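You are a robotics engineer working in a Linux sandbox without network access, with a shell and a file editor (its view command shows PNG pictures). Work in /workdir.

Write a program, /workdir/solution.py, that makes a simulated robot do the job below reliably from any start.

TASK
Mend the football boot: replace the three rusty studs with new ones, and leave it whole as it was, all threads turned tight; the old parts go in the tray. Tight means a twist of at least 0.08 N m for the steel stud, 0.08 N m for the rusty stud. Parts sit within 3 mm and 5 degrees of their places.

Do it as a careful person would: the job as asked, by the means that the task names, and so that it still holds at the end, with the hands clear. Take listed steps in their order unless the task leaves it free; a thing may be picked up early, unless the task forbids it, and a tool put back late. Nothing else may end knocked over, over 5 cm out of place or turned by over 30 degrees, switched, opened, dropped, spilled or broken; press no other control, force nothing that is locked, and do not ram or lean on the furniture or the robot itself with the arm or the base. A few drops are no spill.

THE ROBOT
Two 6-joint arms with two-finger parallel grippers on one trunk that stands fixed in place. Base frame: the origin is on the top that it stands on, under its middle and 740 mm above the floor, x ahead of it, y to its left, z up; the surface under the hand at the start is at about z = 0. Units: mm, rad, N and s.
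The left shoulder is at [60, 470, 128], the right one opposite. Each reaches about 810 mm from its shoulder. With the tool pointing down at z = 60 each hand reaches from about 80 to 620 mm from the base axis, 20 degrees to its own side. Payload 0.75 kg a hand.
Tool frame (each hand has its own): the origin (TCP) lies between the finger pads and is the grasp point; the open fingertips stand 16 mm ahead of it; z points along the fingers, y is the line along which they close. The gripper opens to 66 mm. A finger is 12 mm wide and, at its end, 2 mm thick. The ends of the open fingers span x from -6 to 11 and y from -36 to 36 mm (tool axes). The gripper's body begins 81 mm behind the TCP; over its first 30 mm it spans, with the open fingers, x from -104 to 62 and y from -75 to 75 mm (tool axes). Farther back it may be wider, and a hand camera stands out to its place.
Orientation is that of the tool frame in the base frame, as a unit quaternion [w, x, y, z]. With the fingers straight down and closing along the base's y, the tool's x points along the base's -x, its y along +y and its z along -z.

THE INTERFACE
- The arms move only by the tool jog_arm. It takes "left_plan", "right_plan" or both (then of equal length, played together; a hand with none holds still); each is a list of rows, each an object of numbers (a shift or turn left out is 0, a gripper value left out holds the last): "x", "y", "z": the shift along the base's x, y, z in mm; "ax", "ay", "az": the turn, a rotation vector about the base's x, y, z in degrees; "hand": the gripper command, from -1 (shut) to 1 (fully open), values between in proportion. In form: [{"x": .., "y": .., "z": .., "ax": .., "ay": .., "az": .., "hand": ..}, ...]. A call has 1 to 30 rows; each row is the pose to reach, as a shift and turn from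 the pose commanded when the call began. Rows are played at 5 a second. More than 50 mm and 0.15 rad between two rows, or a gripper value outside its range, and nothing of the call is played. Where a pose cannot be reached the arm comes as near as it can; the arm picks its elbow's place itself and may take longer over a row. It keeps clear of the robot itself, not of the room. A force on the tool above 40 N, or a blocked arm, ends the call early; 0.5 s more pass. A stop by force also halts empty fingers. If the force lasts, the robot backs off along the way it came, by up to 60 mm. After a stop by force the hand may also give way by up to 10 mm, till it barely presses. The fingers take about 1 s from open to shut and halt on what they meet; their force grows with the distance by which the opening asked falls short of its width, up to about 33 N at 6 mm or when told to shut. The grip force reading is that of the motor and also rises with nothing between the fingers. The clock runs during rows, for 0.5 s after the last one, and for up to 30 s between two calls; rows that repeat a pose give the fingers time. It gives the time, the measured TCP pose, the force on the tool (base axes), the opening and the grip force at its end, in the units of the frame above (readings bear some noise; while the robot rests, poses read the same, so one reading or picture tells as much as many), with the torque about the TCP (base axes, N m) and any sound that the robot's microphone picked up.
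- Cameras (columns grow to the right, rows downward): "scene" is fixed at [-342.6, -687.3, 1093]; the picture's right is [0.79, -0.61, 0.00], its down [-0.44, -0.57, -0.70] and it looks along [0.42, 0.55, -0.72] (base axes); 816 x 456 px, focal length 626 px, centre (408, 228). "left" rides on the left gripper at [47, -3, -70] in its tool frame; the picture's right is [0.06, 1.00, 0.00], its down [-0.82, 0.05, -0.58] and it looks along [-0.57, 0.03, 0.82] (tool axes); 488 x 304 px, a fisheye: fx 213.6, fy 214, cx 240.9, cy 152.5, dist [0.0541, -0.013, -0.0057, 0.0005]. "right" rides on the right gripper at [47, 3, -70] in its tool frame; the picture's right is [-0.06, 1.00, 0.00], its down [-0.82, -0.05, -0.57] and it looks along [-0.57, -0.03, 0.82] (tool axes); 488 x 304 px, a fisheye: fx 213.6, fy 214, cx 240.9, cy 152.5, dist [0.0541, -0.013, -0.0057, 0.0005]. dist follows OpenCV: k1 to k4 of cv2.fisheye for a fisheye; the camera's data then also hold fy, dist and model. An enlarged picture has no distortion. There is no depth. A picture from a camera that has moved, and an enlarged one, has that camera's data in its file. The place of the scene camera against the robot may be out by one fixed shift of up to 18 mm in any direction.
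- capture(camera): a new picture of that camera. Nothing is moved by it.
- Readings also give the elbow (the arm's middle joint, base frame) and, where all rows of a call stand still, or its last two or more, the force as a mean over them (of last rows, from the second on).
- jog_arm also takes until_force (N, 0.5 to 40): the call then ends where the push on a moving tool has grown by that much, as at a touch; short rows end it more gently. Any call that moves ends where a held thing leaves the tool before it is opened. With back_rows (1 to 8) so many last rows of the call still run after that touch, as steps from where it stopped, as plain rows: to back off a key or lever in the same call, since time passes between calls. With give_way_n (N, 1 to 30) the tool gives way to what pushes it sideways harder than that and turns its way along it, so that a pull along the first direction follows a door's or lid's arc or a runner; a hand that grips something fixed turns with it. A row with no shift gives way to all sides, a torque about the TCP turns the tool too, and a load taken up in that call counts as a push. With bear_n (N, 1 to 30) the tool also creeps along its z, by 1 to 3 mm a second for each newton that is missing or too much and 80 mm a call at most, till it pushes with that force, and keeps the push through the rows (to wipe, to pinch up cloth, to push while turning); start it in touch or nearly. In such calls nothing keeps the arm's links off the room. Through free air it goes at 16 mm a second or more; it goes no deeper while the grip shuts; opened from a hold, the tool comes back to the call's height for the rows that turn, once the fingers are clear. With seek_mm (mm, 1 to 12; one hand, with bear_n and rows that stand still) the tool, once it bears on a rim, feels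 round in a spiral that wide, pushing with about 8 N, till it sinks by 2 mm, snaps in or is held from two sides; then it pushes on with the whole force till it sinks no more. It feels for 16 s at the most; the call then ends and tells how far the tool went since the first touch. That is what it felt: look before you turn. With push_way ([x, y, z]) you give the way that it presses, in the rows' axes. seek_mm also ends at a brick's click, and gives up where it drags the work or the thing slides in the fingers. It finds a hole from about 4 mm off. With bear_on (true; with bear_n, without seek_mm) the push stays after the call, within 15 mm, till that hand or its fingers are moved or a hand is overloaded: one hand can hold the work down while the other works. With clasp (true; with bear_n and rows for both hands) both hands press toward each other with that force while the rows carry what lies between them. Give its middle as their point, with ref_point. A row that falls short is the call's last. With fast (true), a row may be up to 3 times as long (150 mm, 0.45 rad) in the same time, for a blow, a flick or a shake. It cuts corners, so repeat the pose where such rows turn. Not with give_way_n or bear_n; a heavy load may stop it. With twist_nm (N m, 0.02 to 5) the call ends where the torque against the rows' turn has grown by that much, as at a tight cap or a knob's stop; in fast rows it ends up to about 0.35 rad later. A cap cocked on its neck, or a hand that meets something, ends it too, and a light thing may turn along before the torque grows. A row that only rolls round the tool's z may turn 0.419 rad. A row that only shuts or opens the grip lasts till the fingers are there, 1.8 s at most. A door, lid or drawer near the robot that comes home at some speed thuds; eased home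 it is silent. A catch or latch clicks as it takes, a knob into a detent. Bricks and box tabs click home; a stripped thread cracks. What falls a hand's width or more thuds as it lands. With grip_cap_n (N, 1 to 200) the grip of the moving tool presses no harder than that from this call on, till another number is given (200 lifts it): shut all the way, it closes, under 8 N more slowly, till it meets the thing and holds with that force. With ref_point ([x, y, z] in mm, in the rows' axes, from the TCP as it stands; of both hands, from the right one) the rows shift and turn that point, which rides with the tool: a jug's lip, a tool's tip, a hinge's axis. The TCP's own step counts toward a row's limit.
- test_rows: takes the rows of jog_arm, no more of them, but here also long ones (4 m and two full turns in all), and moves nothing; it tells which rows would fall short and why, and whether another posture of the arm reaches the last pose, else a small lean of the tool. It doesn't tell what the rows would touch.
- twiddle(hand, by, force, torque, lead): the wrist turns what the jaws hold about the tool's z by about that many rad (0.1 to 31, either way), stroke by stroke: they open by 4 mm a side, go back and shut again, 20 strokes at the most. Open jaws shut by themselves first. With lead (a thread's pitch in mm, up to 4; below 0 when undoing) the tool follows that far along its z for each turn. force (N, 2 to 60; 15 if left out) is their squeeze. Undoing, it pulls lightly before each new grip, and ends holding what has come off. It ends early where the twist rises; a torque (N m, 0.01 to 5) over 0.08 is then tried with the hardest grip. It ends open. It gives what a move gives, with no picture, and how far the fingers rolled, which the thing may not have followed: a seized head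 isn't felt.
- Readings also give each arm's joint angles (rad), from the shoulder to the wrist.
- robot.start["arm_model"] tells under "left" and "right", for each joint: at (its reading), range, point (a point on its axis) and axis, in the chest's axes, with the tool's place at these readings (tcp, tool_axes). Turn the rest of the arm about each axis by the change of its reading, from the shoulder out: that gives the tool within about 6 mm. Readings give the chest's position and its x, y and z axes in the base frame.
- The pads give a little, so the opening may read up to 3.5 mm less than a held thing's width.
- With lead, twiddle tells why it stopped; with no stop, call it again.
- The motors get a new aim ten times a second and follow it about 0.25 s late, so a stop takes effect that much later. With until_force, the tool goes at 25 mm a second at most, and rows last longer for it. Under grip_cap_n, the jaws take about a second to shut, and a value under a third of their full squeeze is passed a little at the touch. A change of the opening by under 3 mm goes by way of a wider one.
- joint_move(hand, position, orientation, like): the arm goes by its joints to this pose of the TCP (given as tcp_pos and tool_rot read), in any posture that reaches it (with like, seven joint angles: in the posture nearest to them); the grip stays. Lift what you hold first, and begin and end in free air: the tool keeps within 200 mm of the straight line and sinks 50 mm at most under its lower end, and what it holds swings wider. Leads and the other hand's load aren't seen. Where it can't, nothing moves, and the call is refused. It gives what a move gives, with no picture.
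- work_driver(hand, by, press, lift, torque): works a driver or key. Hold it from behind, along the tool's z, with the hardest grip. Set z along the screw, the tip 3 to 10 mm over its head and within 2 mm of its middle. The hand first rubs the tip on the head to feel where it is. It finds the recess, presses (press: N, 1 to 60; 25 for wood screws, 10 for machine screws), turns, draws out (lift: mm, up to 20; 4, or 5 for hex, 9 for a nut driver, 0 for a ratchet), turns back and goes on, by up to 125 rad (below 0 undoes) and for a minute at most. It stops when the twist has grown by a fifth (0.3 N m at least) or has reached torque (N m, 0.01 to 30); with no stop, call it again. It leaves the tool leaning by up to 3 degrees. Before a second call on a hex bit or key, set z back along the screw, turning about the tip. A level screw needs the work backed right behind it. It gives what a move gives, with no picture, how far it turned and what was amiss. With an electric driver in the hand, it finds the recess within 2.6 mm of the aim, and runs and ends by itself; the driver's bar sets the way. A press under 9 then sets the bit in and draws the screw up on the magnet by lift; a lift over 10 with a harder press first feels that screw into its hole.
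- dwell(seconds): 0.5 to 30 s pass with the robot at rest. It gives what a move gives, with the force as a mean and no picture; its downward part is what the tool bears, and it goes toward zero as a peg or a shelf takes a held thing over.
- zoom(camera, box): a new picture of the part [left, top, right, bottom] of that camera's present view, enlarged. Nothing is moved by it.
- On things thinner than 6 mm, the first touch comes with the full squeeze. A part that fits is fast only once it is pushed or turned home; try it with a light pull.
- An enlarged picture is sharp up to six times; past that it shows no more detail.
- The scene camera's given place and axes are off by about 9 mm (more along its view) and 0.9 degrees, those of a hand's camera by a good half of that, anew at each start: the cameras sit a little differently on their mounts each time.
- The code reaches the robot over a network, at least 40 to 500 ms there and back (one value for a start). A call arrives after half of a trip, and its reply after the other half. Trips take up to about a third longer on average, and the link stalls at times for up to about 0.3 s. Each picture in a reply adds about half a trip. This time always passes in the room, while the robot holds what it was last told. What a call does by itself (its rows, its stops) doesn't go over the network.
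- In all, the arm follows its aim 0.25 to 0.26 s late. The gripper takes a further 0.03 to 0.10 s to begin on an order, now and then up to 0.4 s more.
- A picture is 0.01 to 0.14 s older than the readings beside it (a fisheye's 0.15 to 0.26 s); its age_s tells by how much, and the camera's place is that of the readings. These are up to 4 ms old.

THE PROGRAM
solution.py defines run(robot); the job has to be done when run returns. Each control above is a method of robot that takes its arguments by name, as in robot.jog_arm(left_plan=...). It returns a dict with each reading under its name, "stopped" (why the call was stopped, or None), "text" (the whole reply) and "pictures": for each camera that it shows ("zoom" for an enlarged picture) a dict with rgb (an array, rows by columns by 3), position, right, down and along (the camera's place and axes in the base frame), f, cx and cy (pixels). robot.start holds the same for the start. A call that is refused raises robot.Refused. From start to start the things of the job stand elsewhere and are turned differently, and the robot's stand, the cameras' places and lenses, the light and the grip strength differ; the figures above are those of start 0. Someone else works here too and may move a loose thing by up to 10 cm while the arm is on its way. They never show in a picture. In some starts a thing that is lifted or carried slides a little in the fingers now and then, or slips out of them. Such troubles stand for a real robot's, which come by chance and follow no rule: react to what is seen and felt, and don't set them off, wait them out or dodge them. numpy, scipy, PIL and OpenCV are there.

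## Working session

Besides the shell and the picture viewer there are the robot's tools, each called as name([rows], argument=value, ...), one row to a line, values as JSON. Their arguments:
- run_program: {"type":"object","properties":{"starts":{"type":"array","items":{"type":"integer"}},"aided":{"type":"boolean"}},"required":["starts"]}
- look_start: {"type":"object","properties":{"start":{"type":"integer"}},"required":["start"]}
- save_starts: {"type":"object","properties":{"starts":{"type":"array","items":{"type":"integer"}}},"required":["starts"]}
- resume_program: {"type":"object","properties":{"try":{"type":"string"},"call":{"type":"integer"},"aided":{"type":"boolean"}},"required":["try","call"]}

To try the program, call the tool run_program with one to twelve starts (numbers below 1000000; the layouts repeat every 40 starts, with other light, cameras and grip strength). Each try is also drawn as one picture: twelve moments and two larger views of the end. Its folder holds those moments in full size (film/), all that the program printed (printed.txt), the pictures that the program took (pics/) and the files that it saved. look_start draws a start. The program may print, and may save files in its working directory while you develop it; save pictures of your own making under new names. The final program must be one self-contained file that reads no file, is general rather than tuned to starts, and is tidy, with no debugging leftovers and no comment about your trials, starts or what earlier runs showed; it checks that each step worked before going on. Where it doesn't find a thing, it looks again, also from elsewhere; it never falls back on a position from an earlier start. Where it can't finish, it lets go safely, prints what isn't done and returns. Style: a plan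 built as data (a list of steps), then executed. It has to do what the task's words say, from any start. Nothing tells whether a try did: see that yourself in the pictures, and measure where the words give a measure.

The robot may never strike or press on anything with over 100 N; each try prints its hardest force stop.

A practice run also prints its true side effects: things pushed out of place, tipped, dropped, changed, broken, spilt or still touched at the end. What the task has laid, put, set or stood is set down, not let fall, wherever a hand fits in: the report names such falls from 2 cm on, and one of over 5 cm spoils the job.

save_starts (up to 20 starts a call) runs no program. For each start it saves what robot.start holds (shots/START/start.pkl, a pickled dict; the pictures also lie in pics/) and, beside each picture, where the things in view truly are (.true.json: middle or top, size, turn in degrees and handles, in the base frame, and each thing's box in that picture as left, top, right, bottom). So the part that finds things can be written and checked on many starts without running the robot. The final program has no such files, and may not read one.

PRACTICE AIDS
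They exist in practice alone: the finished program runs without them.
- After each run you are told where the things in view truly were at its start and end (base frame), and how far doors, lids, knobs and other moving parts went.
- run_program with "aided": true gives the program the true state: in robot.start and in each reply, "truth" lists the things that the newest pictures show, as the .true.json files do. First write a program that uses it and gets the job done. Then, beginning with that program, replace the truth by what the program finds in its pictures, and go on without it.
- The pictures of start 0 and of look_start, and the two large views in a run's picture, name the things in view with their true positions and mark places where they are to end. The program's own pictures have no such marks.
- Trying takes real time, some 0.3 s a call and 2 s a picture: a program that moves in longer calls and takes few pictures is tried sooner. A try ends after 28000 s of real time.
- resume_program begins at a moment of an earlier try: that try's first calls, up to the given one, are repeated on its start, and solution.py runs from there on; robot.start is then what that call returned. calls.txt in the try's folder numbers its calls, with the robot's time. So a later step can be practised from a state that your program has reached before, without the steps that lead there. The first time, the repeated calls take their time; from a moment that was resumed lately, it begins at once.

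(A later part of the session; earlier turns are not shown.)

```bash
cd /workdir && cat k_10*.py k_30*.py
```

```text
"""Mend the football boot: swap its rusty studs for new ones and put the old ones in the tray."""
import copy
import functools
import itertools

import cv2
import numpy as np
from scipy.cluster.vq import kmeans
from scipy.interpolate import CubicSpline
from scipy.optimize import least_squares
from scipy.sparse.csgraph import shortest_path
from scipy.spatial.transform import Rotation

# ---------------------------------------------------------------------------------------------
# Geometry. Lengths are in mm. A pose is a 4 x 4 matrix.
# ---------------------------------------------------------------------------------------------

UP = np.array([0.0, 0.0, 1.0])
POINTING_DOWN = np.diag([-1.0, 1.0, -1.0])


def unit(v):
    v = np.asarray(v, float)
    return v / np.maximum(np.linalg.norm(v, axis=-1, keepdims=True), 1e-12)


def norm(v):
    return np.linalg.norm(v, axis=-1)


def turn(degrees):
    """The rotation matrix of a rotation vector in degrees."""
    return Rotation.from_rotvec(np.radians(degrees)).as_matrix()


def turn_of(matrix):
    return np.degrees(Rotation.from_matrix(matrix).as_rotvec())


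def angle(a, b):
    return np.degrees(np.arccos(np.clip(np.sum(unit(a) * unit(b), axis=-1), -1, 1)))


def axes_along(way):
    """Axes whose z points this way and whose y is level."""
    z = unit(way)
    y = unit(np.cross(UP, z) + [0, 1e-9, 0])
    return np.stack([np.cross(y, z), y, z], axis=-1)


def tilting(a, b):
    """The least rotation that turns the direction a to b."""
    return turn(unit(np.cross(a, b)) * angle(a, b))


def on_table(x, y, yaw):
    return pose(turn([0, 0, yaw]), [x, y, 0])


def yaw_of(frame):
    return np.degrees(np.arctan2(frame[1, 0], frame[0, 0]))


def pose(rotation=np.eye(3), place=(0, 0, 0)):
    rotation, place = np.asarray(rotation, float), np.asarray(place, float)
    result = np.zeros(np.broadcast_shapes(rotation.shape[:-2], place.shape[:-1]) + (4, 4))
    result[..., :3, :3], result[..., :3, 3], result[..., 3, 3] = rotation, place, 1
    return result


def small_pose(x):
    """A pose from a shift and a rotation vector in degrees."""
    return pose(turn(x[3:6]), x[:3])


def pose_gap(a, b):
    """The shift and the turn (degrees) that take pose a to pose b."""
    return np.concatenate([b[..., :3, 3] - a[..., :3, 3],
                           turn_of(b[..., :3, :3] @ np.swapaxes(a[..., :3, :3], -1, -2))], axis=-1)


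def moved_by(frame, gap):
    return pose(turn(gap[..., 3:]) @ frame[:3, :3], frame[:3, 3] + gap[..., :3])


def shifted(frame, shift):
    result = frame.copy()
    result[..., :3, 3] += shift
    return result


def apply(frame, points):
    return np.asarray(points, float) @ np.swapaxes(frame[..., :3, :3], -1, -2) + (
        frame[:3, 3] if frame.ndim == 2 else frame[..., None, :3, 3])


inv = np.linalg.inv


def about(axis, radians):
    """Rotation matrices about the x, y or z axis (0, 1, 2)."""
    c, s = np.cos(radians), np.sin(radians)
    i, j = (axis + 1) % 3, (axis + 2) % 3
    result = np.zeros(np.shape(radians) + (3, 3))
    result[..., axis, axis], result[..., i, i], result[..., j, j] = 1, c, c
    result[..., j, i], result[..., i, j] = s, -s
    return result


class Kinematics:
    """A six-joint arm with a spherical wrist, measured off robot.start["arm_model"]."""

    JOINTS = [0, 1, 3, 4, 5, 6]
    TOOL = np.array([[0.0, 0, 1], [0, 1, 0], [-1, 0, 0]])

    def __init__(self, model, chest):
        point = np.array(model["point"])
        self.limits = np.array(model["range"])[self.JOINTS]
        self.sign = np.sign(model["axis"][0][2])
        self.shoulder = point[1] + chest
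        upper = point[3] - point[1]
        self.upper, self.fore = norm(upper), norm(point[5] - point[3])
        self.hand = norm(np.array(model["tcp"]) - point[5])
        outward = about(2, self.sign * model["at"][0])[:, 0]
        self.lean = np.arctan2(upper @ outward, upper[2]) - model["at"][1]

    def links(self, q):
        """The elbow's and wrist's places, the forearm's axes and the tool's pose."""
        q = np.moveaxis(np.asarray(q, float), -1, 0)
        base = about(2, self.sign * q[0])
        elbow = self.shoulder + self.upper * (base @ about(1, q[1] + self.lean))[..., 2]
        fore = base @ about(1, q[1] + q[2] - np.pi / 2) @ about(0, self.sign * q[3])
        wrist = elbow + self.fore * fore[..., 0]
        tool = fore @ about(1, q[4]) @ about(0, self.sign * q[5]) @ self.TOOL
        return elbow, wrist, fore, pose(tool, wrist + self.hand * tool[..., 2])

    def forward(self, q):
        return self.links(q)[3]

    def inverse(self, tool):
        """Joint angles with the elbow up and the wrist bent down; nan where out of reach."""
        reach = tool[..., :3, 3] - self.hand * tool[..., :3, 2] - self.shoulder
        heading, distance = np.arctan2(reach[..., 1], reach[..., 0]), norm(reach)
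        with np.errstate(invalid="ignore"):
            inner = np.arccos((distance ** 2 + self.upper ** 2 - self.fore ** 2) / (2 * distance * self.upper))
            bend = np.arccos((distance ** 2 - self.upper ** 2 - self.fore ** 2) / (2 * self.fore * self.upper))
        q1 = np.arccos(reach[..., 2] / distance) - inner - self.lean
        q2 = bend + self.lean
        fore = about(2, heading) @ about(1, q1 + q2 - np.pi / 2)
        m = np.swapaxes(fore, -1, -2) @ tool[..., :3, :3] @ self.TOOL.T
        return np.stack([self.sign * heading, q1, q2, self.sign * np.arctan2(m[..., 1, 0], -m[..., 2, 0]),
                         np.arccos(np.clip(m[..., 0, 0], -1, 1)),
                         self.sign * np.arctan2(m[..., 0, 1], m[..., 0, 2])], axis=-1)

    def slack(self, q):
        """How far (rad) the joints are from their ends, from a straight elbow and a straight wrist."""
        low, high = self.limits.T.copy()
        low[2], low[4] = self.lean + 0.15, 0.25
        return np.nan_to_num(np.minimum(q - low, high - q).min(axis=-1), nan=-1.0)


# ---------------------------------------------------------------------------------------------
# One arm: its readings, what they are off by, its camera and its moves.
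# ---------------------------------------------------------------------------------------------

class Trouble(Exception):
    """A step did not work out."""


class NoWay(Trouble):
    """There is no free way to where an arm was to go."""


class Arm:
    # What the readings may be off by: six joints (degrees), the hand on the wrist and the arm's foot (mm, degrees).
    ERROR_SPREAD = np.array([1.0, 0.7, 0.7, 3.0, 3.0, 3.0, 0.4, 0.4, 0.5, 0.3, 0.3, 0.3, 2.0, 2.0, 3.0])

    def __init__(self, robot, name):
        self.robot, self.name = robot, name
        start = robot.start
        self.chain = Kinematics(start["arm_model"][name], np.array(start["chest position"]))
        self.error = np.zeros(len(self.ERROR_SPREAD))
        self.fixes, self.at_rest = [], True
        self.stud = self.hold = self.table_tint = self.aim = self.stopped = None
        self.parked = self.chain.inverse(pose(POINTING_DOWN, [290, self.chain.shoulder[1], 320]))
        self.note(start)
        self.lens = Shot(start["pictures"][name])
        self.mount = inv(self.read) @ self.lens.camera
        self.given_mount = self.mount.copy()

    def note(self, reply):
        w, x, y, z = reply[self.name + "_tool_rot"]
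        self.read = pose(Rotation.from_quat([x, y, z, w]).as_matrix(), reply[self.name + "_tcp_pos"])
        self.joints = np.array(reply[self.name + "_joint angles"])[Kinematics.JOINTS]
        self.opening = reply[self.name + "_width"]
        self.force = np.array(reply[self.name + "_wrist_force"])
        self.moment = np.array(reply[self.name + "_moment"])
        return reply

    def links(self, joints, error=None):
        """Where the elbow, the wrist and the tool truly are when the joints are read so."""
        error = self.error if error is None else error
        elbow, wrist, _, tool = self.chain.links(joints + np.radians(error[:6]))
        return elbow + error[12:], wrist + error[12:], shifted(tool @ small_pose(error[6:12]), error[12:])

    def truly(self, read, error=None):
        """Where the tool truly is when its pose is read so."""
        return self.links(self.chain.inverse(read), error)[2]

    def joints_for(self, tool):
        """How the joints read when the tool truly is there."""
        joints = self.chain.inverse(shifted(tool, -self.error[12:]) @ inv(small_pose(self.error[6:12])))
        return joints - np.radians(self.error[:6])

    def as_read(self, tool):
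        return self.chain.forward(self.joints_for(tool))

    @property
    def tool(self):
        return self.truly(self.read)

    @property
    def holds_stud(self):
        return STUD_WIDTHS[0] < self.opening < STUD_WIDTHS[1]

    def misfit(self, error, boot):
        """How badly these errors of the readings explain where the camera was seen to be against the boot."""
        read, seen, covariance = (np.array(column) for column in zip(*self.fixes))
        age = np.where(np.arange(len(read)) == len(read) - 1, 0.3, 1.0)
        covariance = covariance + np.diag([0.7] * 3 + [0.3] * 3) ** 2 * age[:, None, None] ** 2
        gap = pose_gap(self.truly(read, error) @ self.mount, boot @ seen)
        return np.r_[np.linalg.solve(np.linalg.cholesky(covariance), gap[..., None]).ravel(), error / self.ERROR_SPREAD]

    # -- looking

    def picture(self, box, hide_load=True):
        """An enlarged picture. It is older than the readings, so the arm first rests a little."""
        if not self.at_rest:
            self.note(self.robot.dwell(seconds=0.5))
            self.at_rest = True
        reply = self.robot.zoom(camera=self.name, box=[float(b) for b in box])
        shot = Shot(reply["pictures"]["zoom"], self.joints, self.opening)
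        shot.read = self.read
        shot.camera = self.tool @ self.mount
        for corners in finger_corners(self.opening):
            shot.hide(apply(inv(self.mount), corners))
        if hide_load and self.hold is not None:
            shot.hide_things([apply(self.tool @ self.hold, part) for part in (STUD_HEAD, STUD_SHANK)])
        return shot

    def look_at(self, points, border=8, hide_load=True):
        """An enlarged picture that just holds these points, as far as the camera's view does."""
        at = self.lens.pixels(apply(inv(self.tool @ self.mount), np.reshape(points, (-1, 3))))
        low, high = at.min(axis=0) - border, at.max(axis=0) + border
        size = self.lens.size
        half = np.minimum(np.maximum((high - low) / 2, 40), [150, size[1] / 2])
        middle = np.clip((low + high) / 2, half, size - half)
        return self.picture(np.r_[middle - half, middle + half], hide_load)

    def calibrate_camera(self):
        """Finds how the camera sits on the hand, from the open fingers in its picture."""
        shot = self.picture([130, 50, 354, 250])
        shot.hidden[:] = 0

        def frame_of(x):
            return inv(small_pose(x) @ self.given_mount)

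        fits = [fit_outline(shot, lambda frame: finger_outline(shot, frame), frame_of, [x, y, 0, 0, 0, 0],
                            [6, 6, 6, 0.4, 0.4, 0.4], (30, 16, 8, 4, 2, 2), np.zeros(6))
                for x, y in ((0, 0), (4, 3), (-4, 3), (4, -3), (-4, -3))]
        x, share, _ = max(fits, key=lambda fit: fit[1])
        if share > 0.7:
            self.mount = small_pose(x) @ self.given_mount
        return share > 0.7

    # -- moving

    def lead(self, joints, way):
        """How far the joints' commands must lead to hold them against gravity and to move them this way."""
        elbow, wrist, _, tool = self.chain.links(joints)
        outward = about(2, self.chain.sign * joints[0])[:, 0]
        upper, fore, hand = np.diff([self.chain.shoulder, elbow, wrist, tool[:3, 3]], axis=0) @ outward / 100
        sag = [0, 5.0 * upper + 3.6 * fore + 0.5 * hand, 2.4 * fore + 2.2 * hand, 0, 1 + 1.2 * hand, 0]
        friction = [2, max(3, 2.9 * upper + 3.3 * fore), 1 + 2.6 * abs(fore), 3, 4.5, 2]
        return (np.multiply(friction, way) - sag) / 1000

    def take_aim(self):
        """Commands the present pose outright: the arm stops pressing, and its commanded pose is known from here on."""
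        self.aim = self.chain.forward(self.joints + self.lead(self.joints, 0))
        x, y, z, w = Rotation.from_matrix(self.aim[:3, :3]).as_quat()
        try:
            self.note(self.robot.joint_move(hand=self.name, position=self.aim[:3, 3].tolist(), orientation=[w, x, y, z]))
        except self.robot.Refused:
            self.aim = self.read

    def play(self, gaps, opening=None, **options):
        """Plays rows, each a shift and a turn from the pose commanded so far. Tells if all were played."""
        rows = [dict(zip(("x", "y", "z", "ax", "ay", "az"), map(float, gap))) for gap in gaps]
        for row in rows if opening is not None else ():
            row["hand"] = float(np.clip(2 * opening / FULL_OPENING - 1, -1, 1))
        self.stopped = self.note(self.robot.jog_arm(**{self.name + "_plan": rows}, **options))["stopped"]
        self.aim, self.at_rest = moved_by(self.aim, gaps[-1]), False
        lag = pose_gap(self.chain.forward(self.joints + self.lead(self.joints, 0)), self.aim)
        if self.stopped is None and (norm(lag[:3]) > 22 or norm(lag[3:]) > 12):
            self.stopped = "it fell short"
        DBG('lag', self, lag)
        if self.stopped is not None:
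            self.take_aim()
        if self.stud is not None and opening is None and not self.holds_stud:
            raise Trouble("the stud has slipped out of the fingers")
        return self.stopped is None

    def command(self, aims, step=40.0, **options):
        """Commands these poses one after the other, in rows no longer than `step`."""
        rows = []
        for start, end in zip([self.aim] + list(aims), aims):
            gap = pose_gap(start, end)
            count = int(max(1, np.ceil(norm(gap[:3]) / step), np.ceil(norm(gap[3:]) / 8)))
            rows += [moved_by(start, gap * k / count) for k in range(1, count + 1)]
        return all(self.play([pose_gap(self.aim, row) for row in rows[first:first + 20]], **options)
                   for first in range(0, len(rows), 20))

    def rows_between(self, first, last):
        tools = self.chain.forward(np.linspace(first, last, 9))
        gaps = pose_gap(tools[:-1], tools[1:])
        return int(8 * max(norm(gaps[:, :3]).max() / 36, norm(gaps[:, 3:]).max() / 7.4)) + 1

    def follow(self, path, **options):
        """Takes the joints through these angles."""
        if np.isnan(path).any():
            raise Trouble(f"the {self.name} arm does not reach that far")
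        ways = np.clip(np.diff([self.joints] + list(path), axis=0) / 0.0015, -1, 1)
        return self.command([self.chain.forward(q + self.lead(q, way)) for q, way in zip(path, ways)], **options)

    def slide(self, tool, step=20.0, **options):
        """Goes straight to a pose."""
        start = self.tool
        gap = pose_gap(start, tool)
        count = int(max(1, np.ceil(norm(gap[:3]) / step), np.ceil(norm(gap[3:]) / 6)))
        DBG('sliding', self, tool, count, options)
        done = self.follow(self.joints_for(moved_by(start, np.linspace(0, gap, count + 1)[1:])), **options)
        DBG('slid', self, tool, gap)
        return done

    def jog(self, shift, step=30.0, **options):
        return self.command([shifted(self.aim, shift)], step, **options)

    def grip(self, opening, **options):
        return self.play(np.zeros((1, 6)), opening, **options)

    def roll(self, radians, step=0.4, **options):
        """Turns the last joint alone."""
        count = int(np.ceil(abs(radians) / step))
        whole = np.r_[0, 0, 0, self.aim[:3, 2] * np.degrees(radians)]
        return self.play([whole * k / count for k in range(1, count + 1)], **options)

    def settle(self, tool, within=1.0, rounds=8, point=(0, 0, TIP)):
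        """Brings a point of the tool to its place in this pose, with as few of the heavy joints as will do."""
        goal = self.as_read(tool) @ pose(place=point)
        weight = np.array([1, 1, 1, 0.6, 0.6, 0.6])

        def miss(joints):
            return pose_gap(self.chain.forward(joints) @ pose(place=point), goal) * weight

        push = np.zeros(6)
        for _ in range(rounds):
            joints = self.chain.inverse(self.read)
            gap = miss(joints)
            if norm(gap) < within:
                return True
            slope = np.array([(gap - miss(joints + 1e-4 * e)) / 1e-4 for e in np.eye(6)]).T
            for free in ([3, 4, 5], [2, 3, 4, 5], [0, 2, 3, 4, 5], [0, 1, 2, 3, 4, 5]):
                change = np.zeros(6)
                change[free] = np.linalg.lstsq(slope[:, free], gap, rcond=None)[0]
                if norm(gap - slope @ change) < 0.6 * within:
                    break
            way = np.clip(change / 0.0015, -1, 1)
            push *= np.sign(push) == np.sign(change)
            if not self.command([self.chain.forward(joints + change + push + self.lead(joints, way))]):
                return False
            stuck = (self.chain.inverse(self.read) - joints) * way < 0.3 * np.abs(change)
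            push = np.clip(push + stuck * 0.0025 * way, -0.008, 0.008)
        return norm(miss(self.chain.inverse(self.read))) < within

    def ease_in(self, tool):
        """Takes the open fingers to a pose among things; they stop at what they touch."""
        def miss():
            return norm(apply(self.tool, TIP * UP) - apply(tool, TIP * UP))

        if any(self.slide(tool, 5, until_force=12) for _ in range(3)) or miss() < 6:
            self.settle(tool)
        DBG('at', self, 'eased in', tool)
        if miss() > 3:
            raise Trouble("the fingers do not get to the stud")
```

```bash
cd /workdir && cat k_20*.py
```

```text
# ---------------------------------------------------------------------------------------------
# Pictures, and fitting the outlines of known shapes to them.
# ---------------------------------------------------------------------------------------------

TIP = 16.0                  # the fingertips' distance ahead of the TCP
FULL_OPENING = 66.0
FINGER_TIP = (-1.8, 8.0)     # a fingertip's extent along the tool's x

# A stud along its axis, from the end of its shank: (radius, height) of the rims of its head.
STUD_RIMS = np.array([[9.0, 6.0], [9.5, 6.8], [9.5, 15.0], [5.6, 24.5], [4.0, 26.0]])
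SHANK_RADIUS, SHANK_LENGTH, STUD_RADIUS = 2.5, 6.0, 9.5
STUD_WIDTHS = (15.0, 19.8)     # the opening reads between these on a stud's head
STUD_BAND, STUD_MIDDLE, STUD_LENGTH = 10.5, 13.0, 26.0     # the band is the middle of its knurl

# The boot, upside down on its stand. Its frame lies on the table under the sole's middle, y to the heel.
SOLE_RIM = np.array([
    [7.5, -143.8], [23.0, -139.5], [39.1, -126.3], [49.3, -105.6], [50.2, -80.0], [47.9, -50.1],
    [40.6, -23.0], [33.4, 2.1], [32.1, 27.5], [35.9, 59.9], [38.0, 90.0], [34.7, 109.4], [22.6, 125.4],
    [0.0, 133.6], [-22.1, 125.6], [-34.8, 109.5], [-38.9, 85.0], [-40.1, 55.0], [-41.4, 20.0],
    [-45.8, -15.2], [-48.5, -50.0], [-43.4, -87.1], [-33.9, -111.8], [-14.8, -133.7]])
SOLE_THICKNESS = ((-140, -100, -60, -17, 25, 68, 110), (4.4, 6.0, 6.7, 8.8, 9.3, 9.7, 11.9))     # at these y
SOCKETS = np.array([[-22.0, -95.0], [27.1, -95.0], [-26.9, -40.0], [28.1, -40.0], [-21.1, 95.0], [21.1, 95.0]])
SOLE_TOP, SOCKET_TOP = 150.0, 157.0
SINK_RADIUS, HOLE_RADIUS, THREAD_LENGTH = 4.25, 2.8, 5.0     # a socket's hole is countersunk
STRAP = (-26.0, 9.2, 24.7, 151.9)      # its free end's x, its two edges' y, its height


class Shot:
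    """A picture. For a hand's camera it also holds the arm's joints and the grip's opening."""

    def __init__(self, picture, joints=None, opening=None):
        self.rgb, self.joints, self.opening = picture["rgb"], joints, opening
        self.focal = np.array([picture["f"], picture.get("fy", picture["f"])], float)
        self.centre = np.array([picture["cx"], picture["cy"]], float)
        self.fisheye = picture.get("dist")
        self.size = np.array(self.rgb.shape[1::-1])
        axes = np.array([picture["right"], picture["down"], picture["along"]]).T
        self.camera = pose(Rotation.from_matrix(axes).as_matrix(), picture["position"])
        self.hidden = np.zeros(self.rgb.shape[:2], np.uint8)

    def pixels(self, points):
        """Where points in the camera's frame show."""
        if self.fisheye is None:
            return self.centre + self.focal * points[..., :2] / np.maximum(points[..., 2:], 1e-3)
        theta = np.arctan2(norm(points[..., :2]), points[..., 2])
        bent = theta * np.polyval(np.r_[self.fisheye[::-1], 1], theta ** 2)
        return self.centre + self.focal * unit(points[..., :2]) * bent[..., None]

    def project(self, points):
        return self.pixels(apply(inv(self.camera), points))

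    def rays(self, pixels):
        flat = (np.asarray(pixels, float) - self.centre) / self.focal
        return unit(np.concatenate([flat, np.ones(flat.shape[:-1] + (1,))], axis=-1)) @ self.camera[:3, :3].T

    def on_level(self, pixels, height):
        rays = self.rays(pixels)
        return self.camera[:3, 3] + rays * (height - self.camera[2, 3]) / np.minimum(rays[..., 2:], -1e-3)

    def sees(self, pixels, border=1):
        inside = np.all((pixels >= border) & (pixels < self.size - border), axis=-1)
        at = np.clip(pixels, 0, self.size - 1).astype(int)
        return inside & (self.hidden[at[..., 1], at[..., 0]] == 0)

    def hide(self, points, grow=3):
        """Marks the convex body with these corners (camera's frame) as blocking the view."""
        points = points[points[:, 2] > 2]
        if len(points) > 2:
            hull = cv2.convexHull(np.clip(self.pixels(points), -20000, 20000).astype(np.int32))
            cv2.fillConvexPoly(self.hidden, hull, 1)
            cv2.polylines(self.hidden, [hull], True, 1, 2 * grow)

    def hide_things(self, bodies):
        for corners in bodies:
            self.hide(apply(inv(self.camera), corners))

    def colours(self, pixels, blur=0.7):
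        image = cv2.GaussianBlur(self.rgb.astype(np.float32), (0, 0), blur)
        flat = (pixels.reshape(len(pixels), -1, 2) - 0.5).astype(np.float32)
        taken = cv2.remap(image, flat[..., 0], flat[..., 1], cv2.INTER_LINEAR, borderMode=cv2.BORDER_REPLICATE)
        return taken.reshape(pixels.shape[:-1] + (3,))


def normals_of(shot, frame, points, tangents, outward):
    """The picture's unit normals of an outline, turned to the side that `outward` shows on."""
    at = shot.pixels(apply(frame, points))
    along = unit(shot.pixels(apply(frame, points + 0.1 * tangents)) - at)
    normals = np.c_[along[:, 1], -along[:, 0]]
    side = np.sum(normals * (shot.pixels(apply(frame, points + 0.1 * outward)) - at), axis=1)
    return normals * np.where(side < 0, -1, 1)[:, None]


def rings(rims, count=40):
    a = np.linspace(0, 2 * np.pi, count, endpoint=False)
    return np.vstack([np.c_[r * np.cos(a), r * np.sin(a), np.full(count, z)] for r, z in rims])


def hull_outline(shot, frame, corners, spacing=1.2):
    """Points on the outline of a convex body, with their outward normals in the picture."""
    at = shot.pixels(apply(frame, corners))
    first = cv2.convexHull(at.astype(np.float32), returnPoints=False)[:, 0]
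    second = np.roll(first, -1)
    length = np.r_[0, np.cumsum(norm(at[second] - at[first]))]
    count = int(np.sum(norm(corners[second] - corners[first])) / spacing)
    where = (np.arange(count) + 0.5) / count * length[-1]
    edge = np.searchsorted(length, where) - 1
    part = ((where - length[edge]) / np.diff(length)[edge])[:, None]
    along = unit(at[second] - at[first])[edge]
    return corners[first][edge] * (1 - part) + corners[second][edge] * part, np.c_[along[:, 1], -along[:, 0]]


def log_step(colours):
    """The change of log colour across each place of the profiles, from inside to outside."""
    logs = np.log(colours + 12)
    return logs[:, 4:] - logs[:, :-4]


def lighter_outside(colours):
    return log_step(colours).mean(axis=2) / 0.12


def whiter_inside(colours):
    return -log_step(colours.min(axis=2)) / 0.12


def contrast(step):
    grey = step.mean(axis=2, keepdims=True)
    return np.hypot(grey[..., 0] / 0.10, norm(step - grey) / 0.045)


def any_edge(colours):
    return contrast(log_step(colours))


def fit_outline(shot, outline, frame_of, x, spread, reaches, prior=None, within=1.0):
    """Fits the parameters x of a shape's pose frame_of(x), given in the camera's frame, to the picture.

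    outline(frame) lists the shape's edges as (points, picture normals, edge measure). `spread` is how far
    x may be from `prior`; `reaches` are the search distances in pixels, round by round.
    Returns x, the share of the visible outline that lies `within` so many pixels of edges, and the covariance of x.
    """
    x, spread = np.array(x, float), np.asarray(spread, float)
    prior = x.copy() if prior is None else np.asarray(prior, float)
    share, information = 0.0, np.diag(spread ** -2)
    for reach in reaches:
        frame = frame_of(x)
        step = max(0.5, reach / 16)
        offsets = np.arange(-np.ceil(reach / step) - 2, np.ceil(reach / step) + 3) * step
        found = []
        for points, normals, measure in outline(frame):
            at = shot.pixels(apply(frame, points))
            keep = shot.sees(at, 3)
            if keep.any():
                profile = at[keep, None] + normals[keep, None] * offsets[:, None]
                strength = measure(shot.colours(profile, max(0.7, step))) * shot.sees(profile[:, 2:-2])
                found.append((points[keep], normals[keep], at[keep], strength))
        if sum(len(f[0]) for f in found) < 12:
            return x, 0.0, np.diag(spread ** 2)
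        points, normals, at, strength = (np.concatenate(f) for f in zip(*found))
        left, middle, right = strength[:, :-2], strength[:, 1:-1], strength[:, 2:]
        peak = (middle > left) & (middle >= right) & (middle > 0.45)
        bend = np.where(peak, left - 2 * middle + right, -1)
        edge = offsets[3:-3] + step * peak * 0.5 * (left - right) / bend
        weight = peak * np.minimum(middle, 3.0) ** 2

        def moved(y):
            return np.sum((shot.pixels(apply(frame_of(y), points)) - at) * normals, axis=1)

        slope = np.array([(moved(x + 0.01 * e) / 0.01) for e in np.eye(len(x))]).T
        change = np.zeros(len(x))
        for width in reach * np.array([0.7, 0.5, 0.35, 0.25, 0.2, 0.2]) + 0.4:
            miss = edge - (slope @ change)[:, None]
            near = weight * np.exp(-0.5 * (miss / width) ** 2)
            total = near.sum(axis=1) + 1e-9
            target = np.sum(near * edge, axis=1) / total
            trust = total / (total + 0.7) / (2.5 * width) ** 2
            information = slope.T @ (slope * trust[:, None]) + np.diag(spread ** -2)
            change = np.linalg.solve(information, slope.T @ (trust * target) + (prior - x) / spread ** 2)
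        x = x + change
        share = np.mean(np.any(peak & (np.abs(miss) < within), axis=1))
    return x, share, inv(information)


def finger_outline(shot, frame):
    """The straight edges of both fingertips."""
    (low, high), edges = FINGER_TIP, []
    for side in (-1, 1):
        for start, way, outward, count in (((high, 0, TIP), (low - high, 0, 0), (0, 0, 1), 8),
                                           ((low, 0, TIP), (-6.8, 0, -40), (-1, 0, 0), 16),
                                           ((high, 1.4, TIP), (4.9, 10.7, -25), (0, 1, 0.4), 16)):
            flip = np.array([1, side, 1])
            points = (np.add(start, np.outer(np.linspace(0.1, 0.9, count), way)) + [0, shot.opening / 2, 0]) * flip
            normals = normals_of(shot, frame, points, unit(way) * flip, np.multiply(outward, flip))
            edges.append((points, normals, lighter_outside))
    return edges


def finger_corners(opening):
    """The corners of convex pieces that cover the two fingers, in the tool's frame."""
    sections = ((TIP, *FINGER_TIP, 1.4), (-30, -9.6, 19.6, 21), (-42, -11.7, 33, 24), (-62, -16, 33, 24))
    for side in (-1, 1):
        for pair in zip(sections, sections[1:]):
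            yield np.array([[x, side * (opening / 2 + y), z] for z, low, high, thick in pair
                            for x in (low, high) for y in (0, thick)])


def sole_curves(count=150):
    """The sole's upper and lower rims with their tangents; the toe curls down a little."""
    closed = np.vstack([SOLE_RIM, SOLE_RIM[:1]])
    knots = np.r_[0, np.cumsum(norm(np.diff(closed, axis=0)))]
    spline = CubicSpline(knots, closed, bc_type="periodic")
    along = np.linspace(0, knots[-1], count, endpoint=False)
    rim, tangents = spline(along), np.c_[unit(spline(along, 1)), np.zeros(count)]
    curl = -2.3 * np.clip((-95 - rim[:, 1]) / 48, 0, 1) ** 2 - 0.95 * np.clip((-35 - rim[:, 1]) / 60, 0, 2)
    upper, outward = np.c_[rim, 148.6 + curl], np.cross(tangents, UP)
    thickness = np.interp(rim[:, 1], *SOLE_THICKNESS)
    return upper, upper - thickness[:, None] * UP - 0.8 * outward, tangents, outward


SOLE_UPPER, SOLE_LOWER, SOLE_TANGENT, SOLE_OUTWARD = sole_curves()
STUD_HEAD = rings(STUD_RIMS)
STUD_SHANK = rings([[SHANK_RADIUS, 0], [SHANK_RADIUS, SHANK_LENGTH]], 16)
STUD_BODY = np.vstack([STUD_HEAD, STUD_SHANK])
BOSS = rings([[10.5, -1], [10.5, SHANK_LENGTH]])     # about a seat
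STRAP_BODY = np.array(list(itertools.product((STRAP[0], 40), STRAP[1:3], (SOLE_TOP, STRAP[3]))))


def around(middle, radius):
    """Points that span a ball about a place."""
    return middle + radius * np.vstack([np.eye(3), -np.eye(3)])


def seat(socket):
    """The end of the shank of a stud that is screwed home, in the boot's frame."""
    return np.r_[SOCKETS[socket], SOCKET_TOP - SHANK_LENGTH]


def depth_inside(shot, frame, body, points):
    """By how many pixels these points lie inside the outline of a convex body."""
    hull = cv2.convexHull(shot.pixels(apply(frame, body)).astype(np.float32))
    return np.array([cv2.pointPolygonTest(hull, tuple(at), True) for at in shot.pixels(apply(frame, points))])


def stud_outline(shot, frame, spacing=1.0, with_shank=True):
    """The edges of a stud: around its head, around the head's ends and along its shank, as far as they show."""
    eye = inv(frame)[:3, 3]
    edges = [(*hull_outline(shot, frame, STUD_HEAD, 1.2 * spacing), any_edge)]
    for rim, facing, step in ((STUD_RIMS[-1], 1, 0.8), (STUD_RIMS[0], -1, 1.5)):
        if facing * unit(eye - rim[1] * UP)[2] > 0.15:
            points, normals = hull_outline(shot, frame, rings([rim]), step * spacing)
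            inner = depth_inside(shot, frame, STUD_HEAD, points) > 2
            edges.append((points[inner], normals[inner], any_edge))
    if with_shank:
        points, normals = hull_outline(shot, frame, STUD_SHANK, 0.8 * spacing)
        clear = (eye[2] < SHANK_LENGTH) | (depth_inside(shot, frame, STUD_HEAD, points) < -2)
        shown = clear & (points[:, 2] < SHANK_LENGTH - 0.5)
        edges.append((points[shown], normals[shown], any_edge))
    return edges


def boot_outline(shot, frame, tight, bare):
    """The edges of the sole, of the strap on it, of the sockets that are bare and of the studs that are tight."""
    normals = normals_of(shot, frame, SOLE_UPPER, SOLE_TANGENT, SOLE_OUTWARD)
    lower = np.sum((shot.pixels(apply(frame, SOLE_LOWER)) - shot.pixels(apply(frame, SOLE_UPPER))) * normals, 1) > 0
    edges = [(np.where(lower[:, None], SOLE_LOWER, SOLE_UPPER), normals, whiter_inside)]
    end, near, far, height = STRAP
    eye = inv(frame)[:3, 3]
    for start, way, outward, count in (((end, near), (54, 0), (0, -1, 0), 14), ((end, far), (54, 0), (0, 1, 0), 14),
                                       ((end, near), (0, far - near), (-1, 0, 0), 5)):
        points = np.c_[np.add(start, np.outer(np.linspace(0.08, 0.92, count), way)), np.full(count, height)]
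        points[:, 2] -= 1.6 * ((eye - points) @ outward > 0)
        edges.append((points, normals_of(shot, frame, points, unit(np.r_[way, 0]), np.array(outward)), lighter_outside))
    for socket in bare:
        sink, hole = (rings([[radius, SHANK_LENGTH + radius - SINK_RADIUS]]) + seat(socket) for radius in (SINK_RADIUS, HOLE_RADIUS))
        points, normals = hull_outline(shot, frame, hole, 0.6)
        shown = depth_inside(shot, frame, sink, points) > 0.5
        edges += [(*hull_outline(shot, frame, sink, 0.9), any_edge), (points[shown], normals[shown], lighter_outside)]
    for socket in set(range(len(SOCKETS))) - set(bare):
        clear = [depth_inside(shot, frame, STUD_HEAD + seat(socket), edge[0]) < -4 for edge in edges]
        edges = [(points[keep], normals[keep], measure) for (points, normals, measure), keep in zip(edges, clear)]
    for socket in tight:
        edges += [(points + seat(socket), normals, measure) for points, normals, measure
                  in stud_outline(shot, frame @ pose(place=seat(socket)), 2.0, False)]
    return edges
```

```bash
cd /workdir && cat k_40*.py
```

```text
# ---------------------------------------------------------------------------------------------
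# What stands on the table, and ways for an arm to move clear of it.
# ---------------------------------------------------------------------------------------------

TRAY_HALF, TRAY_FLOOR = np.array([65.0, 50.0, 14.0]), 4.0
BLOCK_HALF = np.array([65.0, 75.0, 10.5])
PLATE, PLATE_HALF = pose(place=[0, 44, 0]), np.array([55.0, 81.0, 13.0])     # the foot of the boot's stand
BOOT_UNDERSIDE = ((-144, -100, -60, 10, 130), (118, 104, 90, 62, 58))        # its height at these y
LEAFLET_WIDTH, LEAFLET_LENGTH, LEAFLET_LEAN = 420.0, 305.0, 30.0
TALLEST = 275.0

# What the robot keeps its hands out of: the radius and height about an arm's foot and about the trunk, and its mast.
ARM_FOOT, TRUNK = (114.0, 82.0), ((58.0, 58.0), (42.0, 135.0))
MAST = (pose(turn([0, -19.3, 0]), [33, 0, 0]), (0, 0, 900), 28)

# Balls (x, y, z, radius) that cover the hand, in the tool's frame: wrist, both cameras and the fingers' rail.
BODY_BALLS = np.array(
    [[0, 0, -110, 30], [0, 0, -142, 36], [0, 0, -170, 38], [52, 0, -78, 13], [34, 0, -82, 8], [-38, 0, -118, 15]]
    + [[x, y, z, 18] for x, z in ((-88, -109), (-72, -116), (-55, -120)) for y in (-10, 10)]
    + [[x, y, z, 7.5] for x in (-17, 17) for z in (-74, -88) for y in np.linspace(-69, 69, 11)], float)


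def finger_balls(opening):
    """Small balls along the edges of the two fingers."""
    sizes = ((-69, -48, -32, TIP), (-22, -24, -18, FINGER_TIP[0]), (22, 29, 20, FINGER_TIP[1]), (26, 27, 24, 1.4))
    balls = []
    for z in (16, 13, 10, 6, 2, -3, -9, -16, -24, -32, -40, -48, -58):
        low, high, thick = (np.interp(z, sizes[0], size) for size in sizes[1:])
        balls += [[x, side * (opening / 2 + y), z, 0.03 * (TIP - z)] for side in (-1, 1)
                  for x, y in ((low, thick), ((low + high) / 2, thick), (high, thick), (0.6 * low, 0), (high, 0))]
    return np.array(balls)


def sole_distances(reach=260):
    """A map, one cell a millimetre, of the distance to the sole's rim; below zero inside."""
    inside = np.zeros((2 * reach + 1, 2 * reach + 1), np.uint8)
    cv2.fillPoly(inside, [np.round(SOLE_UPPER[:, 1::-1] + reach).astype(np.int32)], 1)
    return cv2.distanceTransform(1 - inside, cv2.DIST_L2, 5) - cv2.distanceTransform(inside, cv2.DIST_L2, 5)


class Stud:
    """A stud's frame has its origin at the end of the shank and its z toward the tip of the head."""

    def __init__(self, frame, rusty, socket=None):
        self.frame, self.rusty, self.socket = frame, rusty, socket
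        self.threaded = self.tight = socket is not None
        self.in_tray = False

    @property
    def middle(self):
        return apply(self.frame, [0, 0, STUD_MIDDLE])

    @property
    def on_sole(self):
        return self.socket is None and self.middle[2] > SOLE_TOP

    @property
    def done(self):
        return self.in_tray if self.rusty else self.tight


class Room:
    """Things are boxes with rounded edges: (frame, half sizes, radius of the rounding)."""

    SOLE = sole_distances()

    def __init__(self, shoulders):
        self.boot = self.tray = self.block = self.leaflet = None
        self.surveyed = False
        self.studs = []
        self.shunned = []     # (arm, pose of its tool) where a grip has failed
        self.robot, self.cylinders = [MAST], [(np.zeros(3), size) for size in TRUNK]
        for foot in np.multiply(shoulders, [1, 1, 0]):
            self.cylinders.append((foot, ARM_FOOT))
            self.robot += [(pose(place=foot), (0, 0, 110), 72), (pose(place=foot - [130, 0, 0]), (75, 60, 75), 0)]

    def stud_in(self, socket):
        return next((stud for stud in self.studs if stud.socket == socket), None)

    def bare_sockets(self):
        return [socket for socket in range(len(SOCKETS)) if self.stud_in(socket) is None]

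    def standing_in(self, socket, height=THREAD_LENGTH, boot=None):
        """The frame of a stud that stands so far out of a socket; left to itself it stands loose on the thread."""
        return (self.boot if boot is None else boot) @ pose(place=seat(socket) + height * UP)

    def platforms(self):
        """The flat things that a stud may rest on, as (frame, half sizes, height)."""
        listed = ((self.block, BLOCK_HALF, 2 * BLOCK_HALF[2]), (self.boot @ PLATE, PLATE_HALF, PLATE_HALF[2]),
                  (self.tray, TRAY_HALF, TRAY_FLOOR))
        return [platform for platform in listed if platform[0] is not None]

    def level(self, place):
        """The height of the surface under this place."""
        if place[2] > SOLE_TOP and self.beside_sole(apply(inv(self.boot), place)) < -12:
            return SOLE_TOP
        return next((height for frame, half, height in self.platforms() if lies_over(place, frame, half)), 0.0)

    def beside_sole(self, local):
        """How far points in the boot's frame lie outside the sole's rim, as seen from above."""
        cell = np.clip(np.round(local[..., :2] + len(self.SOLE) // 2), 0, len(self.SOLE) - 1).astype(int)
        return self.SOLE[cell[..., 0], cell[..., 1]]

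    def in_front_of(self, place):
        """Convex bodies that cover what of the boot may hide this place from above."""
        bodies = [apply(stud.frame, STUD_HEAD) for stud in self.studs if stud.socket is not None]
        return bodies + [apply(self.boot, np.vstack([SOLE_UPPER, SOLE_LOWER]))] * int(place[2] < SOLE_TOP)

    def in_tray(self, place):
        return self.tray is not None and lies_over(place, self.tray, TRAY_HALF)

    def solids(self, without=None):
        solids = list(self.robot)
        if not self.surveyed:
            return solids + [(pose(), (900, 900, TALLEST), 0)]
        solids += [(self.boot @ PLATE, PLATE_HALF, 0), (self.boot @ pose(place=[0, 75, 0]), (0, 0, 80), 30)]
        solids += [(self.boot @ pose(place=[*socket, SOCKET_TOP - 4]), (5, 5, 0), 4) for socket in SOCKETS]
        solids += [(stud.frame @ pose(place=[0, 0, 13]), (0, 0, 4), STUD_RADIUS) for stud in self.studs if stud is not without]
        if self.block is not None:
            solids.append((shifted(self.block, BLOCK_HALF * UP), BLOCK_HALF, 0))
        if self.leaflet is not None:
            panel = self.leaflet @ pose(turn([0, LEAFLET_LEAN, 0])) @ pose(place=[40, 0, LEAFLET_LENGTH / 2])
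            solids += [(panel, (40, LEAFLET_WIDTH / 2, LEAFLET_LENGTH / 2), 2),
                       (self.leaflet @ pose(place=[130, 0, 0]), (70, LEAFLET_WIDTH / 2, 100), 2)]
        if self.tray is not None:
            for axis, side in ((0, -1), (0, 1), (1, -1), (1, 1)):
                across = np.eye(3)[axis]
                wall = pose(place=TRAY_HALF * UP + side * across * (TRAY_HALF - 4))
                solids.append((self.tray @ wall, np.where(across, 4, TRAY_HALF), 0))
        return solids

    def distance(self, points, without=None):
        """How far points are from the nearest thing above the table."""
        flat = np.reshape(points, (-1, 3))
        nearest = np.full(len(flat), 99.0)
        for frame, half, radius in self.solids(without):
            near = np.flatnonzero(norm(flat - frame[:3, 3]) < norm(half) + radius + 70)
            beyond = np.abs((flat[near] - frame[:3, 3]) @ frame[:3, :3]) - half
            nearest[near] = np.minimum(nearest[near], outside(beyond) - radius)
        for foot, size in self.cylinders:
            nearest = np.minimum(nearest, outside(np.c_[norm(flat[:, :2] - foot[:2]), flat[:, 2]] - size))
        if self.surveyed:
            local = apply(inv(self.boot), flat)
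            above, below = local[:, 2] - SOLE_TOP - 1, np.interp(local[:, 1], *BOOT_UNDERSIDE) - local[:, 2]
            nearest = np.minimum(nearest, outside(np.c_[self.beside_sole(local), np.maximum(above, below)]))
        return nearest.reshape(np.shape(points)[:-1])

    def clearance(self, arm, joints, opening, without=None, load=None):
        """The arm's least distance to anything, for each row of joint angles; -99 where it cannot go."""
        result = np.full(len(joints), -99.0)
        able = arm.chain.slack(joints) > 0.03
        elbow, wrist, tool = arm.links(joints[able])
        balls = np.vstack([BODY_BALLS, finger_balls(opening)])
        if load is not None:
            balls = np.vstack([balls, np.r_[apply(load, [0, 0, 12]), 11]])
        hand = apply(tool, balls[:, :3])
        forearm = wrist[:, None] + (elbow - wrist)[:, None] * np.linspace(0, 0.8, 6)[:, None]
        points, radii = np.concatenate([hand, forearm], axis=1), np.r_[balls[:, 3], 48, 48, 42, 32, 32, 32]
        over_table = points[..., 2] - radii     # the table's height is known better than anything else
        gaps = np.minimum(self.distance(points, without) - radii, np.minimum(over_table + 4, 2.5 * over_table - 2))
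        upper = (elbow - arm.chain.shoulder)[:, None]
        from_shoulder = hand[:, :len(BODY_BALLS)] - arm.chain.shoulder
        part = np.clip(np.sum(from_shoulder * upper, axis=2, keepdims=True) / arm.chain.upper ** 2, 0, 1)
        own = norm(from_shoulder - part * upper) - BODY_BALLS[:, 3] - 30
        result[able] = np.minimum(gaps.min(axis=1), own.min(axis=1))
        return result

    def in_sight(self, eyes, target, without=None, width=8.0):
        """Whether nothing stands between each of these places and the target."""
        part = np.linspace(0.06, 0.95, 24)[:, None]
        return np.all(self.distance(target + (eyes[:, None] - target) * part, without) > width * (1 - part.T), axis=1)

    def way(self, arm, goal):
        """Joint angles that lead from where the arm is to `goal`, clear of everything; None if there are none."""
        def gaps(joints):
            return self.clearance(arm, joints, arm.opening, load=arm.hold)

        def free(a, b):
            path = np.linspace(a, b, int(np.max(np.abs(b - a) * [45, 45, 35, 20, 20, 8])) + 2)
            path = path[np.all(norm(path[:, None] - ends) > 0.04, axis=1)]
            needed = np.min(at_ends - 1.5 + 25 * norm(path[:, None, :5] - ends[:, :5]), axis=1)
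            return np.all(gaps(path) > np.minimum(needed, 18))

        ends = np.array([arm.joints, goal])
        at_ends = np.maximum(gaps(ends), 0)
        chance = np.random.default_rng(0)
        nodes, blocked = ends, set()
        for spread in (0, 0.12, 0.25, 0.5):
            if spread:
                more = ends[0] + np.clip(chance.uniform(-0.5, 1.5, (150, 1)), 0, 1) * (ends[1] - ends[0])
                more += spread * (chance.normal(size=(150, 6)) * [0.6, 0.6, 1, 1, 1, 0.5] - [0, 1, 0.5, 0, 0, 0])
                nodes = np.vstack([nodes, more[gaps(more) > 22][:40]])
            length = norm((nodes[:, None] - nodes) * [1, 1, 0.8, 0.4, 0.4, 0.1]) + 0.05
            for _ in range(150):
                for a, b in blocked:
                    length[a, b] = length[b, a] = 0
                before = shortest_path(length, indices=1, return_predecessors=True)[1]
                if before[0] < 0:
                    break
                stops = [0]
                while stops[-1] != 1:
                    stops.append(before[stops[-1]])
                bad = {(a, b) for a, b in zip(stops, stops[1:]) if not free(nodes[a], nodes[b])}
                if not bad:
                    return nodes[stops]
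                blocked |= bad
        return None


def lies_over(place, frame, half):
    return np.all(np.abs(apply(inv(frame), place)[:2]) < half[:2])


def outside(beyond):
    """The distance to a box, from how far a point lies beyond each pair of its faces."""
    return norm(np.maximum(beyond, 0)) + np.minimum(beyond.max(axis=-1), 0)


# ---------------------------------------------------------------------------------------------
# Ways to hold a stud. A hold is the stud's pose in the tool's frame.
# ---------------------------------------------------------------------------------------------

HELD_OPENING, OPENING, PINCH_OPENING = 18.0, 32.0, 35.0
BACK_OFF, HOVER, DRAG_HEIGHT = 40.0, 30.0, 3.0
STROKE = 5.6              # rad of the last joint
TURNING_HEIGHT = 10.3     # of the fingertips on a stud that is home; they so stay clear of the socket's boss
SLANTS = np.array([0, 10, 20, 30, 38, 45, 52, 60, 68, 78, 90, 102, 114])
SLANTS = np.r_[SLANTS, -SLANTS[1:]]


def hold_at(slant):
    """The hold in which the fingers lie at this angle (degrees) to the stud's axis."""
    pinch = [1.2 + 1.8 * min(1, abs(slant) / 45), 0, TIP - 5.5]
    return pose(place=pinch) @ pose(turn([0, slant, 0]) @ POINTING_DOWN) @ pose(place=[0, 0, -STUD_BAND])


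HOLDS = np.array([hold_at(slant) for slant in SLANTS])
AROUND = pose(about(2, np.radians(np.arange(0, 360, 10))))
ATTITUDES = np.array([turn([0, 0, heading]) @ turn([0, lean, 0]) @ POINTING_DOWN
                      for lean in (-45, -30, -15, 0, 15, 30, 45, 58) for heading in range(0, 360, 15)])
TRAY_PLACES = np.array([[x, y, TRAY_FLOOR] for x in (-34, -17, 0, 17, 34) for y in (-18, 0, 18)])


def backed_off(tool, distance=BACK_OFF):
    return tool @ pose(place=[0, 0, -distance])


def cost_of(room, arm, tools, without=None, opening=OPENING, lift=HOVER, least_gap=1.0):
    """How awkward it is to grip or let go at these poses of the tool; inf where it cannot be done.

    The open hand must have room there and on its way back, and the shut one on its way up.
    """
    flat = tools.reshape(-1, 4, 4)
    joints = arm.joints_for(flat)
    gap = room.clearance(arm, joints, opening, without)
    for moved, width in ((backed_off(flat, 15), opening), (backed_off(flat), opening),
                         (shifted(flat, 0.4 * lift * UP), HELD_OPENING), (shifted(flat, lift * UP), HELD_OPENING)):
        some = gap > max(least_gap, -8)
        there = arm.joints_for(moved[some])
        steady = np.abs(there - joints[some]).max(axis=1) < 0.6
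        gap[some] = np.minimum(gap[some], np.where(steady, room.clearance(arm, there, width, without), -99))
    cramped = np.interp(gap, (-99, 1, 3.5, 7, 15), (800, 14, 2.7, 1.5, 0.75))
    low_view = np.maximum(angle(flat[:, :3, :3] @ (arm.mount[:3, 3] - [0, 0, TIP]), UP) - 40, 0) / 20
    cost = cramped + 0.1 / np.clip(arm.chain.slack(joints), 0.03, 0.3) + low_view ** 2 + angle(-flat[:, :3, 2], UP) / 60
    for failed in (tool for other, tool in room.shunned if other is arm):
        off = pose_gap(failed, flat)
        cost += 8 * np.exp(-(norm(off[:, :3]) / 25) ** 2 - (norm(off[:, 3:]) / 25) ** 2)
    return np.where(gap > least_gap, cost, np.inf).reshape(tools.shape[:-2])


def reaches(room, arm, frame, holds, without=None):
    """For each hold and each turn about the axis of a stud at `frame`: the tool's pose, and what it costs."""
    tools = frame @ AROUND @ inv(holds)[:, None]
    return tools, cost_of(room, arm, tools, without)


def layings(room, arm, hold, places):
    """For each place and each attitude of the tool: its pose when the stud it holds rests there, and what it costs."""
    stud = pose(ATTITUDES) @ hold
    lowest = apply(stud, STUD_BODY)[..., 2].min(axis=1)
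    tools = pose(ATTITUDES, places[:, None] - np.c_[apply(stud, [STUD_MIDDLE * UP])[:, 0, :2], lowest])
    room_there = room.distance(places + STUD_MIDDLE * UP)[:, None]
    return tools, cost_of(room, arm, tools) + np.where(room_there > 12, 60 / np.clip(room_there, 12, 40), np.inf)


def cheap_rows(cost, count, strides, seed):
    """Rows of numbers from -1 to 1 that cost little: the best of `count` random ones, each then bettered by trial."""
    chance = np.random.default_rng(seed)
    x = chance.uniform(-1, 1, (count, len(strides)))
    x = x[np.argsort(cost(x))[:12]]
    for scale in (0.15, 0.1, 0.07, 0.05, 0.03, 0.02, 0.01):
        trials = np.clip(x[:, None] + scale * chance.normal(size=(len(x), 30, len(strides))) * strides, -1, 1)
        trials[:, 0] = x
        x = trials[np.arange(len(x)), cost(np.vstack(trials)).reshape(len(x), -1).argmin(axis=1)]
    return x


def best_pinch(room, arm, stud):
    """What it costs to pinch a resting stud anyhow, from whatever side has room, and the tool's pose for it."""
    def tools_of(x):
        heading, lean, cant = np.radians(x[:, :3] * [180, 60, 20]).T
        axes = about(2, heading) @ about(1, lean) @ about(0, cant) @ POINTING_DOWN
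        on_stud, on_fingers = np.outer(14 + 5 * x[:, 3], UP), np.outer(x[:, 4], [2, 0, 0]) + [3, 0, TIP - 4.5]
        return pose(axes, apply(stud.frame, on_stud)) @ pose(place=-on_fingers)

    def cost(x, least_gap=-99):
        tools = tools_of(x)
        width = 2 * np.abs(apply(inv(tools) @ stud.frame, STUD_BODY)[..., 1]).max(axis=1)
        return (cost_of(room, arm, tools, stud, PINCH_OPENING, DRAG_HEIGHT, least_gap) + np.abs(x[:, 3] + 0.7)
                + np.where(width < PINCH_OPENING - 7, 2 * np.abs(tools[:, :3, 1] @ stud.frame[:3, 2]), np.inf))

    x = cheap_rows(cost, 3000, [0.5, 1, 2, 5, 5], len(room.shunned))
    costs = cost(x, 0.0)
    return costs.min(), tools_of(x)[costs.argmin()]


def drags(room, arm, stud, tool):
    """Shifts and turns that drag a stud pinched at this pose along its surface, and what they cost; the best first."""
    hold, raised, bottom = inv(tool) @ stud.frame, shifted(tool, DRAG_HEIGHT * UP), apply(stud.frame, STUD_BODY)[:, 2].min()

    def moves_of(x):
        heading, length = np.pi * x[:, 0], 75 + 55 * x[:, 1]
        return np.c_[length * np.cos(heading), length * np.sin(heading), np.zeros((len(x), 3)), 90 * x[:, 2] ** 3]

    def cost(x, least_gap=-99):
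        moves = moves_of(x)
        gap = np.min([room.clearance(arm, arm.joints_for(moved_by(raised, part * moves)), HELD_OPENING, stud, hold)
                      for part in np.linspace(0.1, 0.9, 7)], axis=0)
        places = stud.middle + moves[:, :3]
        total = cost_of(room, arm, moved_by(tool, moves), stud, PINCH_OPENING, DRAG_HEIGHT, least_gap)
        hemmed_in = 1 - np.mean([np.minimum(room.distance(places + height * UP, stud) / ample, 1)
                                 for height, ample in ((0, 40), (100, 90))], axis=0)
        total += np.interp(gap, (-99, 0, 2, 8), (400, 6, 2, 0.5)) + 6 * hemmed_in
        total += norm(moves[:, :2]) / 100 * (0.15 - hemmed_in)     # far along a narrow place, but not far into the open
        level = np.abs([room.level(place) - bottom for place in places]) < 7
        return np.where(level & (gap > least_gap), total, np.inf)

    x = cheap_rows(cost, 600, [0.5, 3, 0.3], len(room.shunned))
    costs = cost(x, 0.0)
    order = np.argsort(costs)[:np.isfinite(costs).sum()]
    return moves_of(x)[order], costs[order]


def cheapest(tools, cost):
    if not np.isfinite(cost).any():
        raise Trouble("there is no room for the hand")
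    return tools[np.unravel_index(cost.argmin(), cost.shape)]


def turning_pose(arm, stud, last_joint):
    """The tool upright about a stud that is screwed home at this frame, with the arm's last joint so."""
    tool = pose(POINTING_DOWN, stud[:3, 3] + (TURNING_HEIGHT + TIP) * UP)
    roll = arm.chain.sign * (np.asarray(last_joint) - arm.joints_for(tool)[5])
    return tool @ pose(about(2, np.nan_to_num(roll))) @ pose(place=[-0.6, 0, 0])


def lined_up(tool, hold, frame):
    """The tool's pose, turned as little as may be from `tool`, that puts the stud it holds so on the frame's z axis."""
    axes = tilting((tool @ hold)[:3, 2], frame[:3, 2]) @ tool[:3, :3]
    return pose(axes, frame[:3, 3] - axes @ hold[:3, 3])


def slant_of(hold):
    return np.degrees(np.arctan2(-hold[..., 0, 2], -hold[..., 2, 2]))


def holds_squarely(hold):
    """Whether the fingers are on the stud's knurl, and not just on its cone."""
    return apply(inv(hold), [3, 0, TIP - 2])[2] < STUD_RIMS[2, 1] - 1
```

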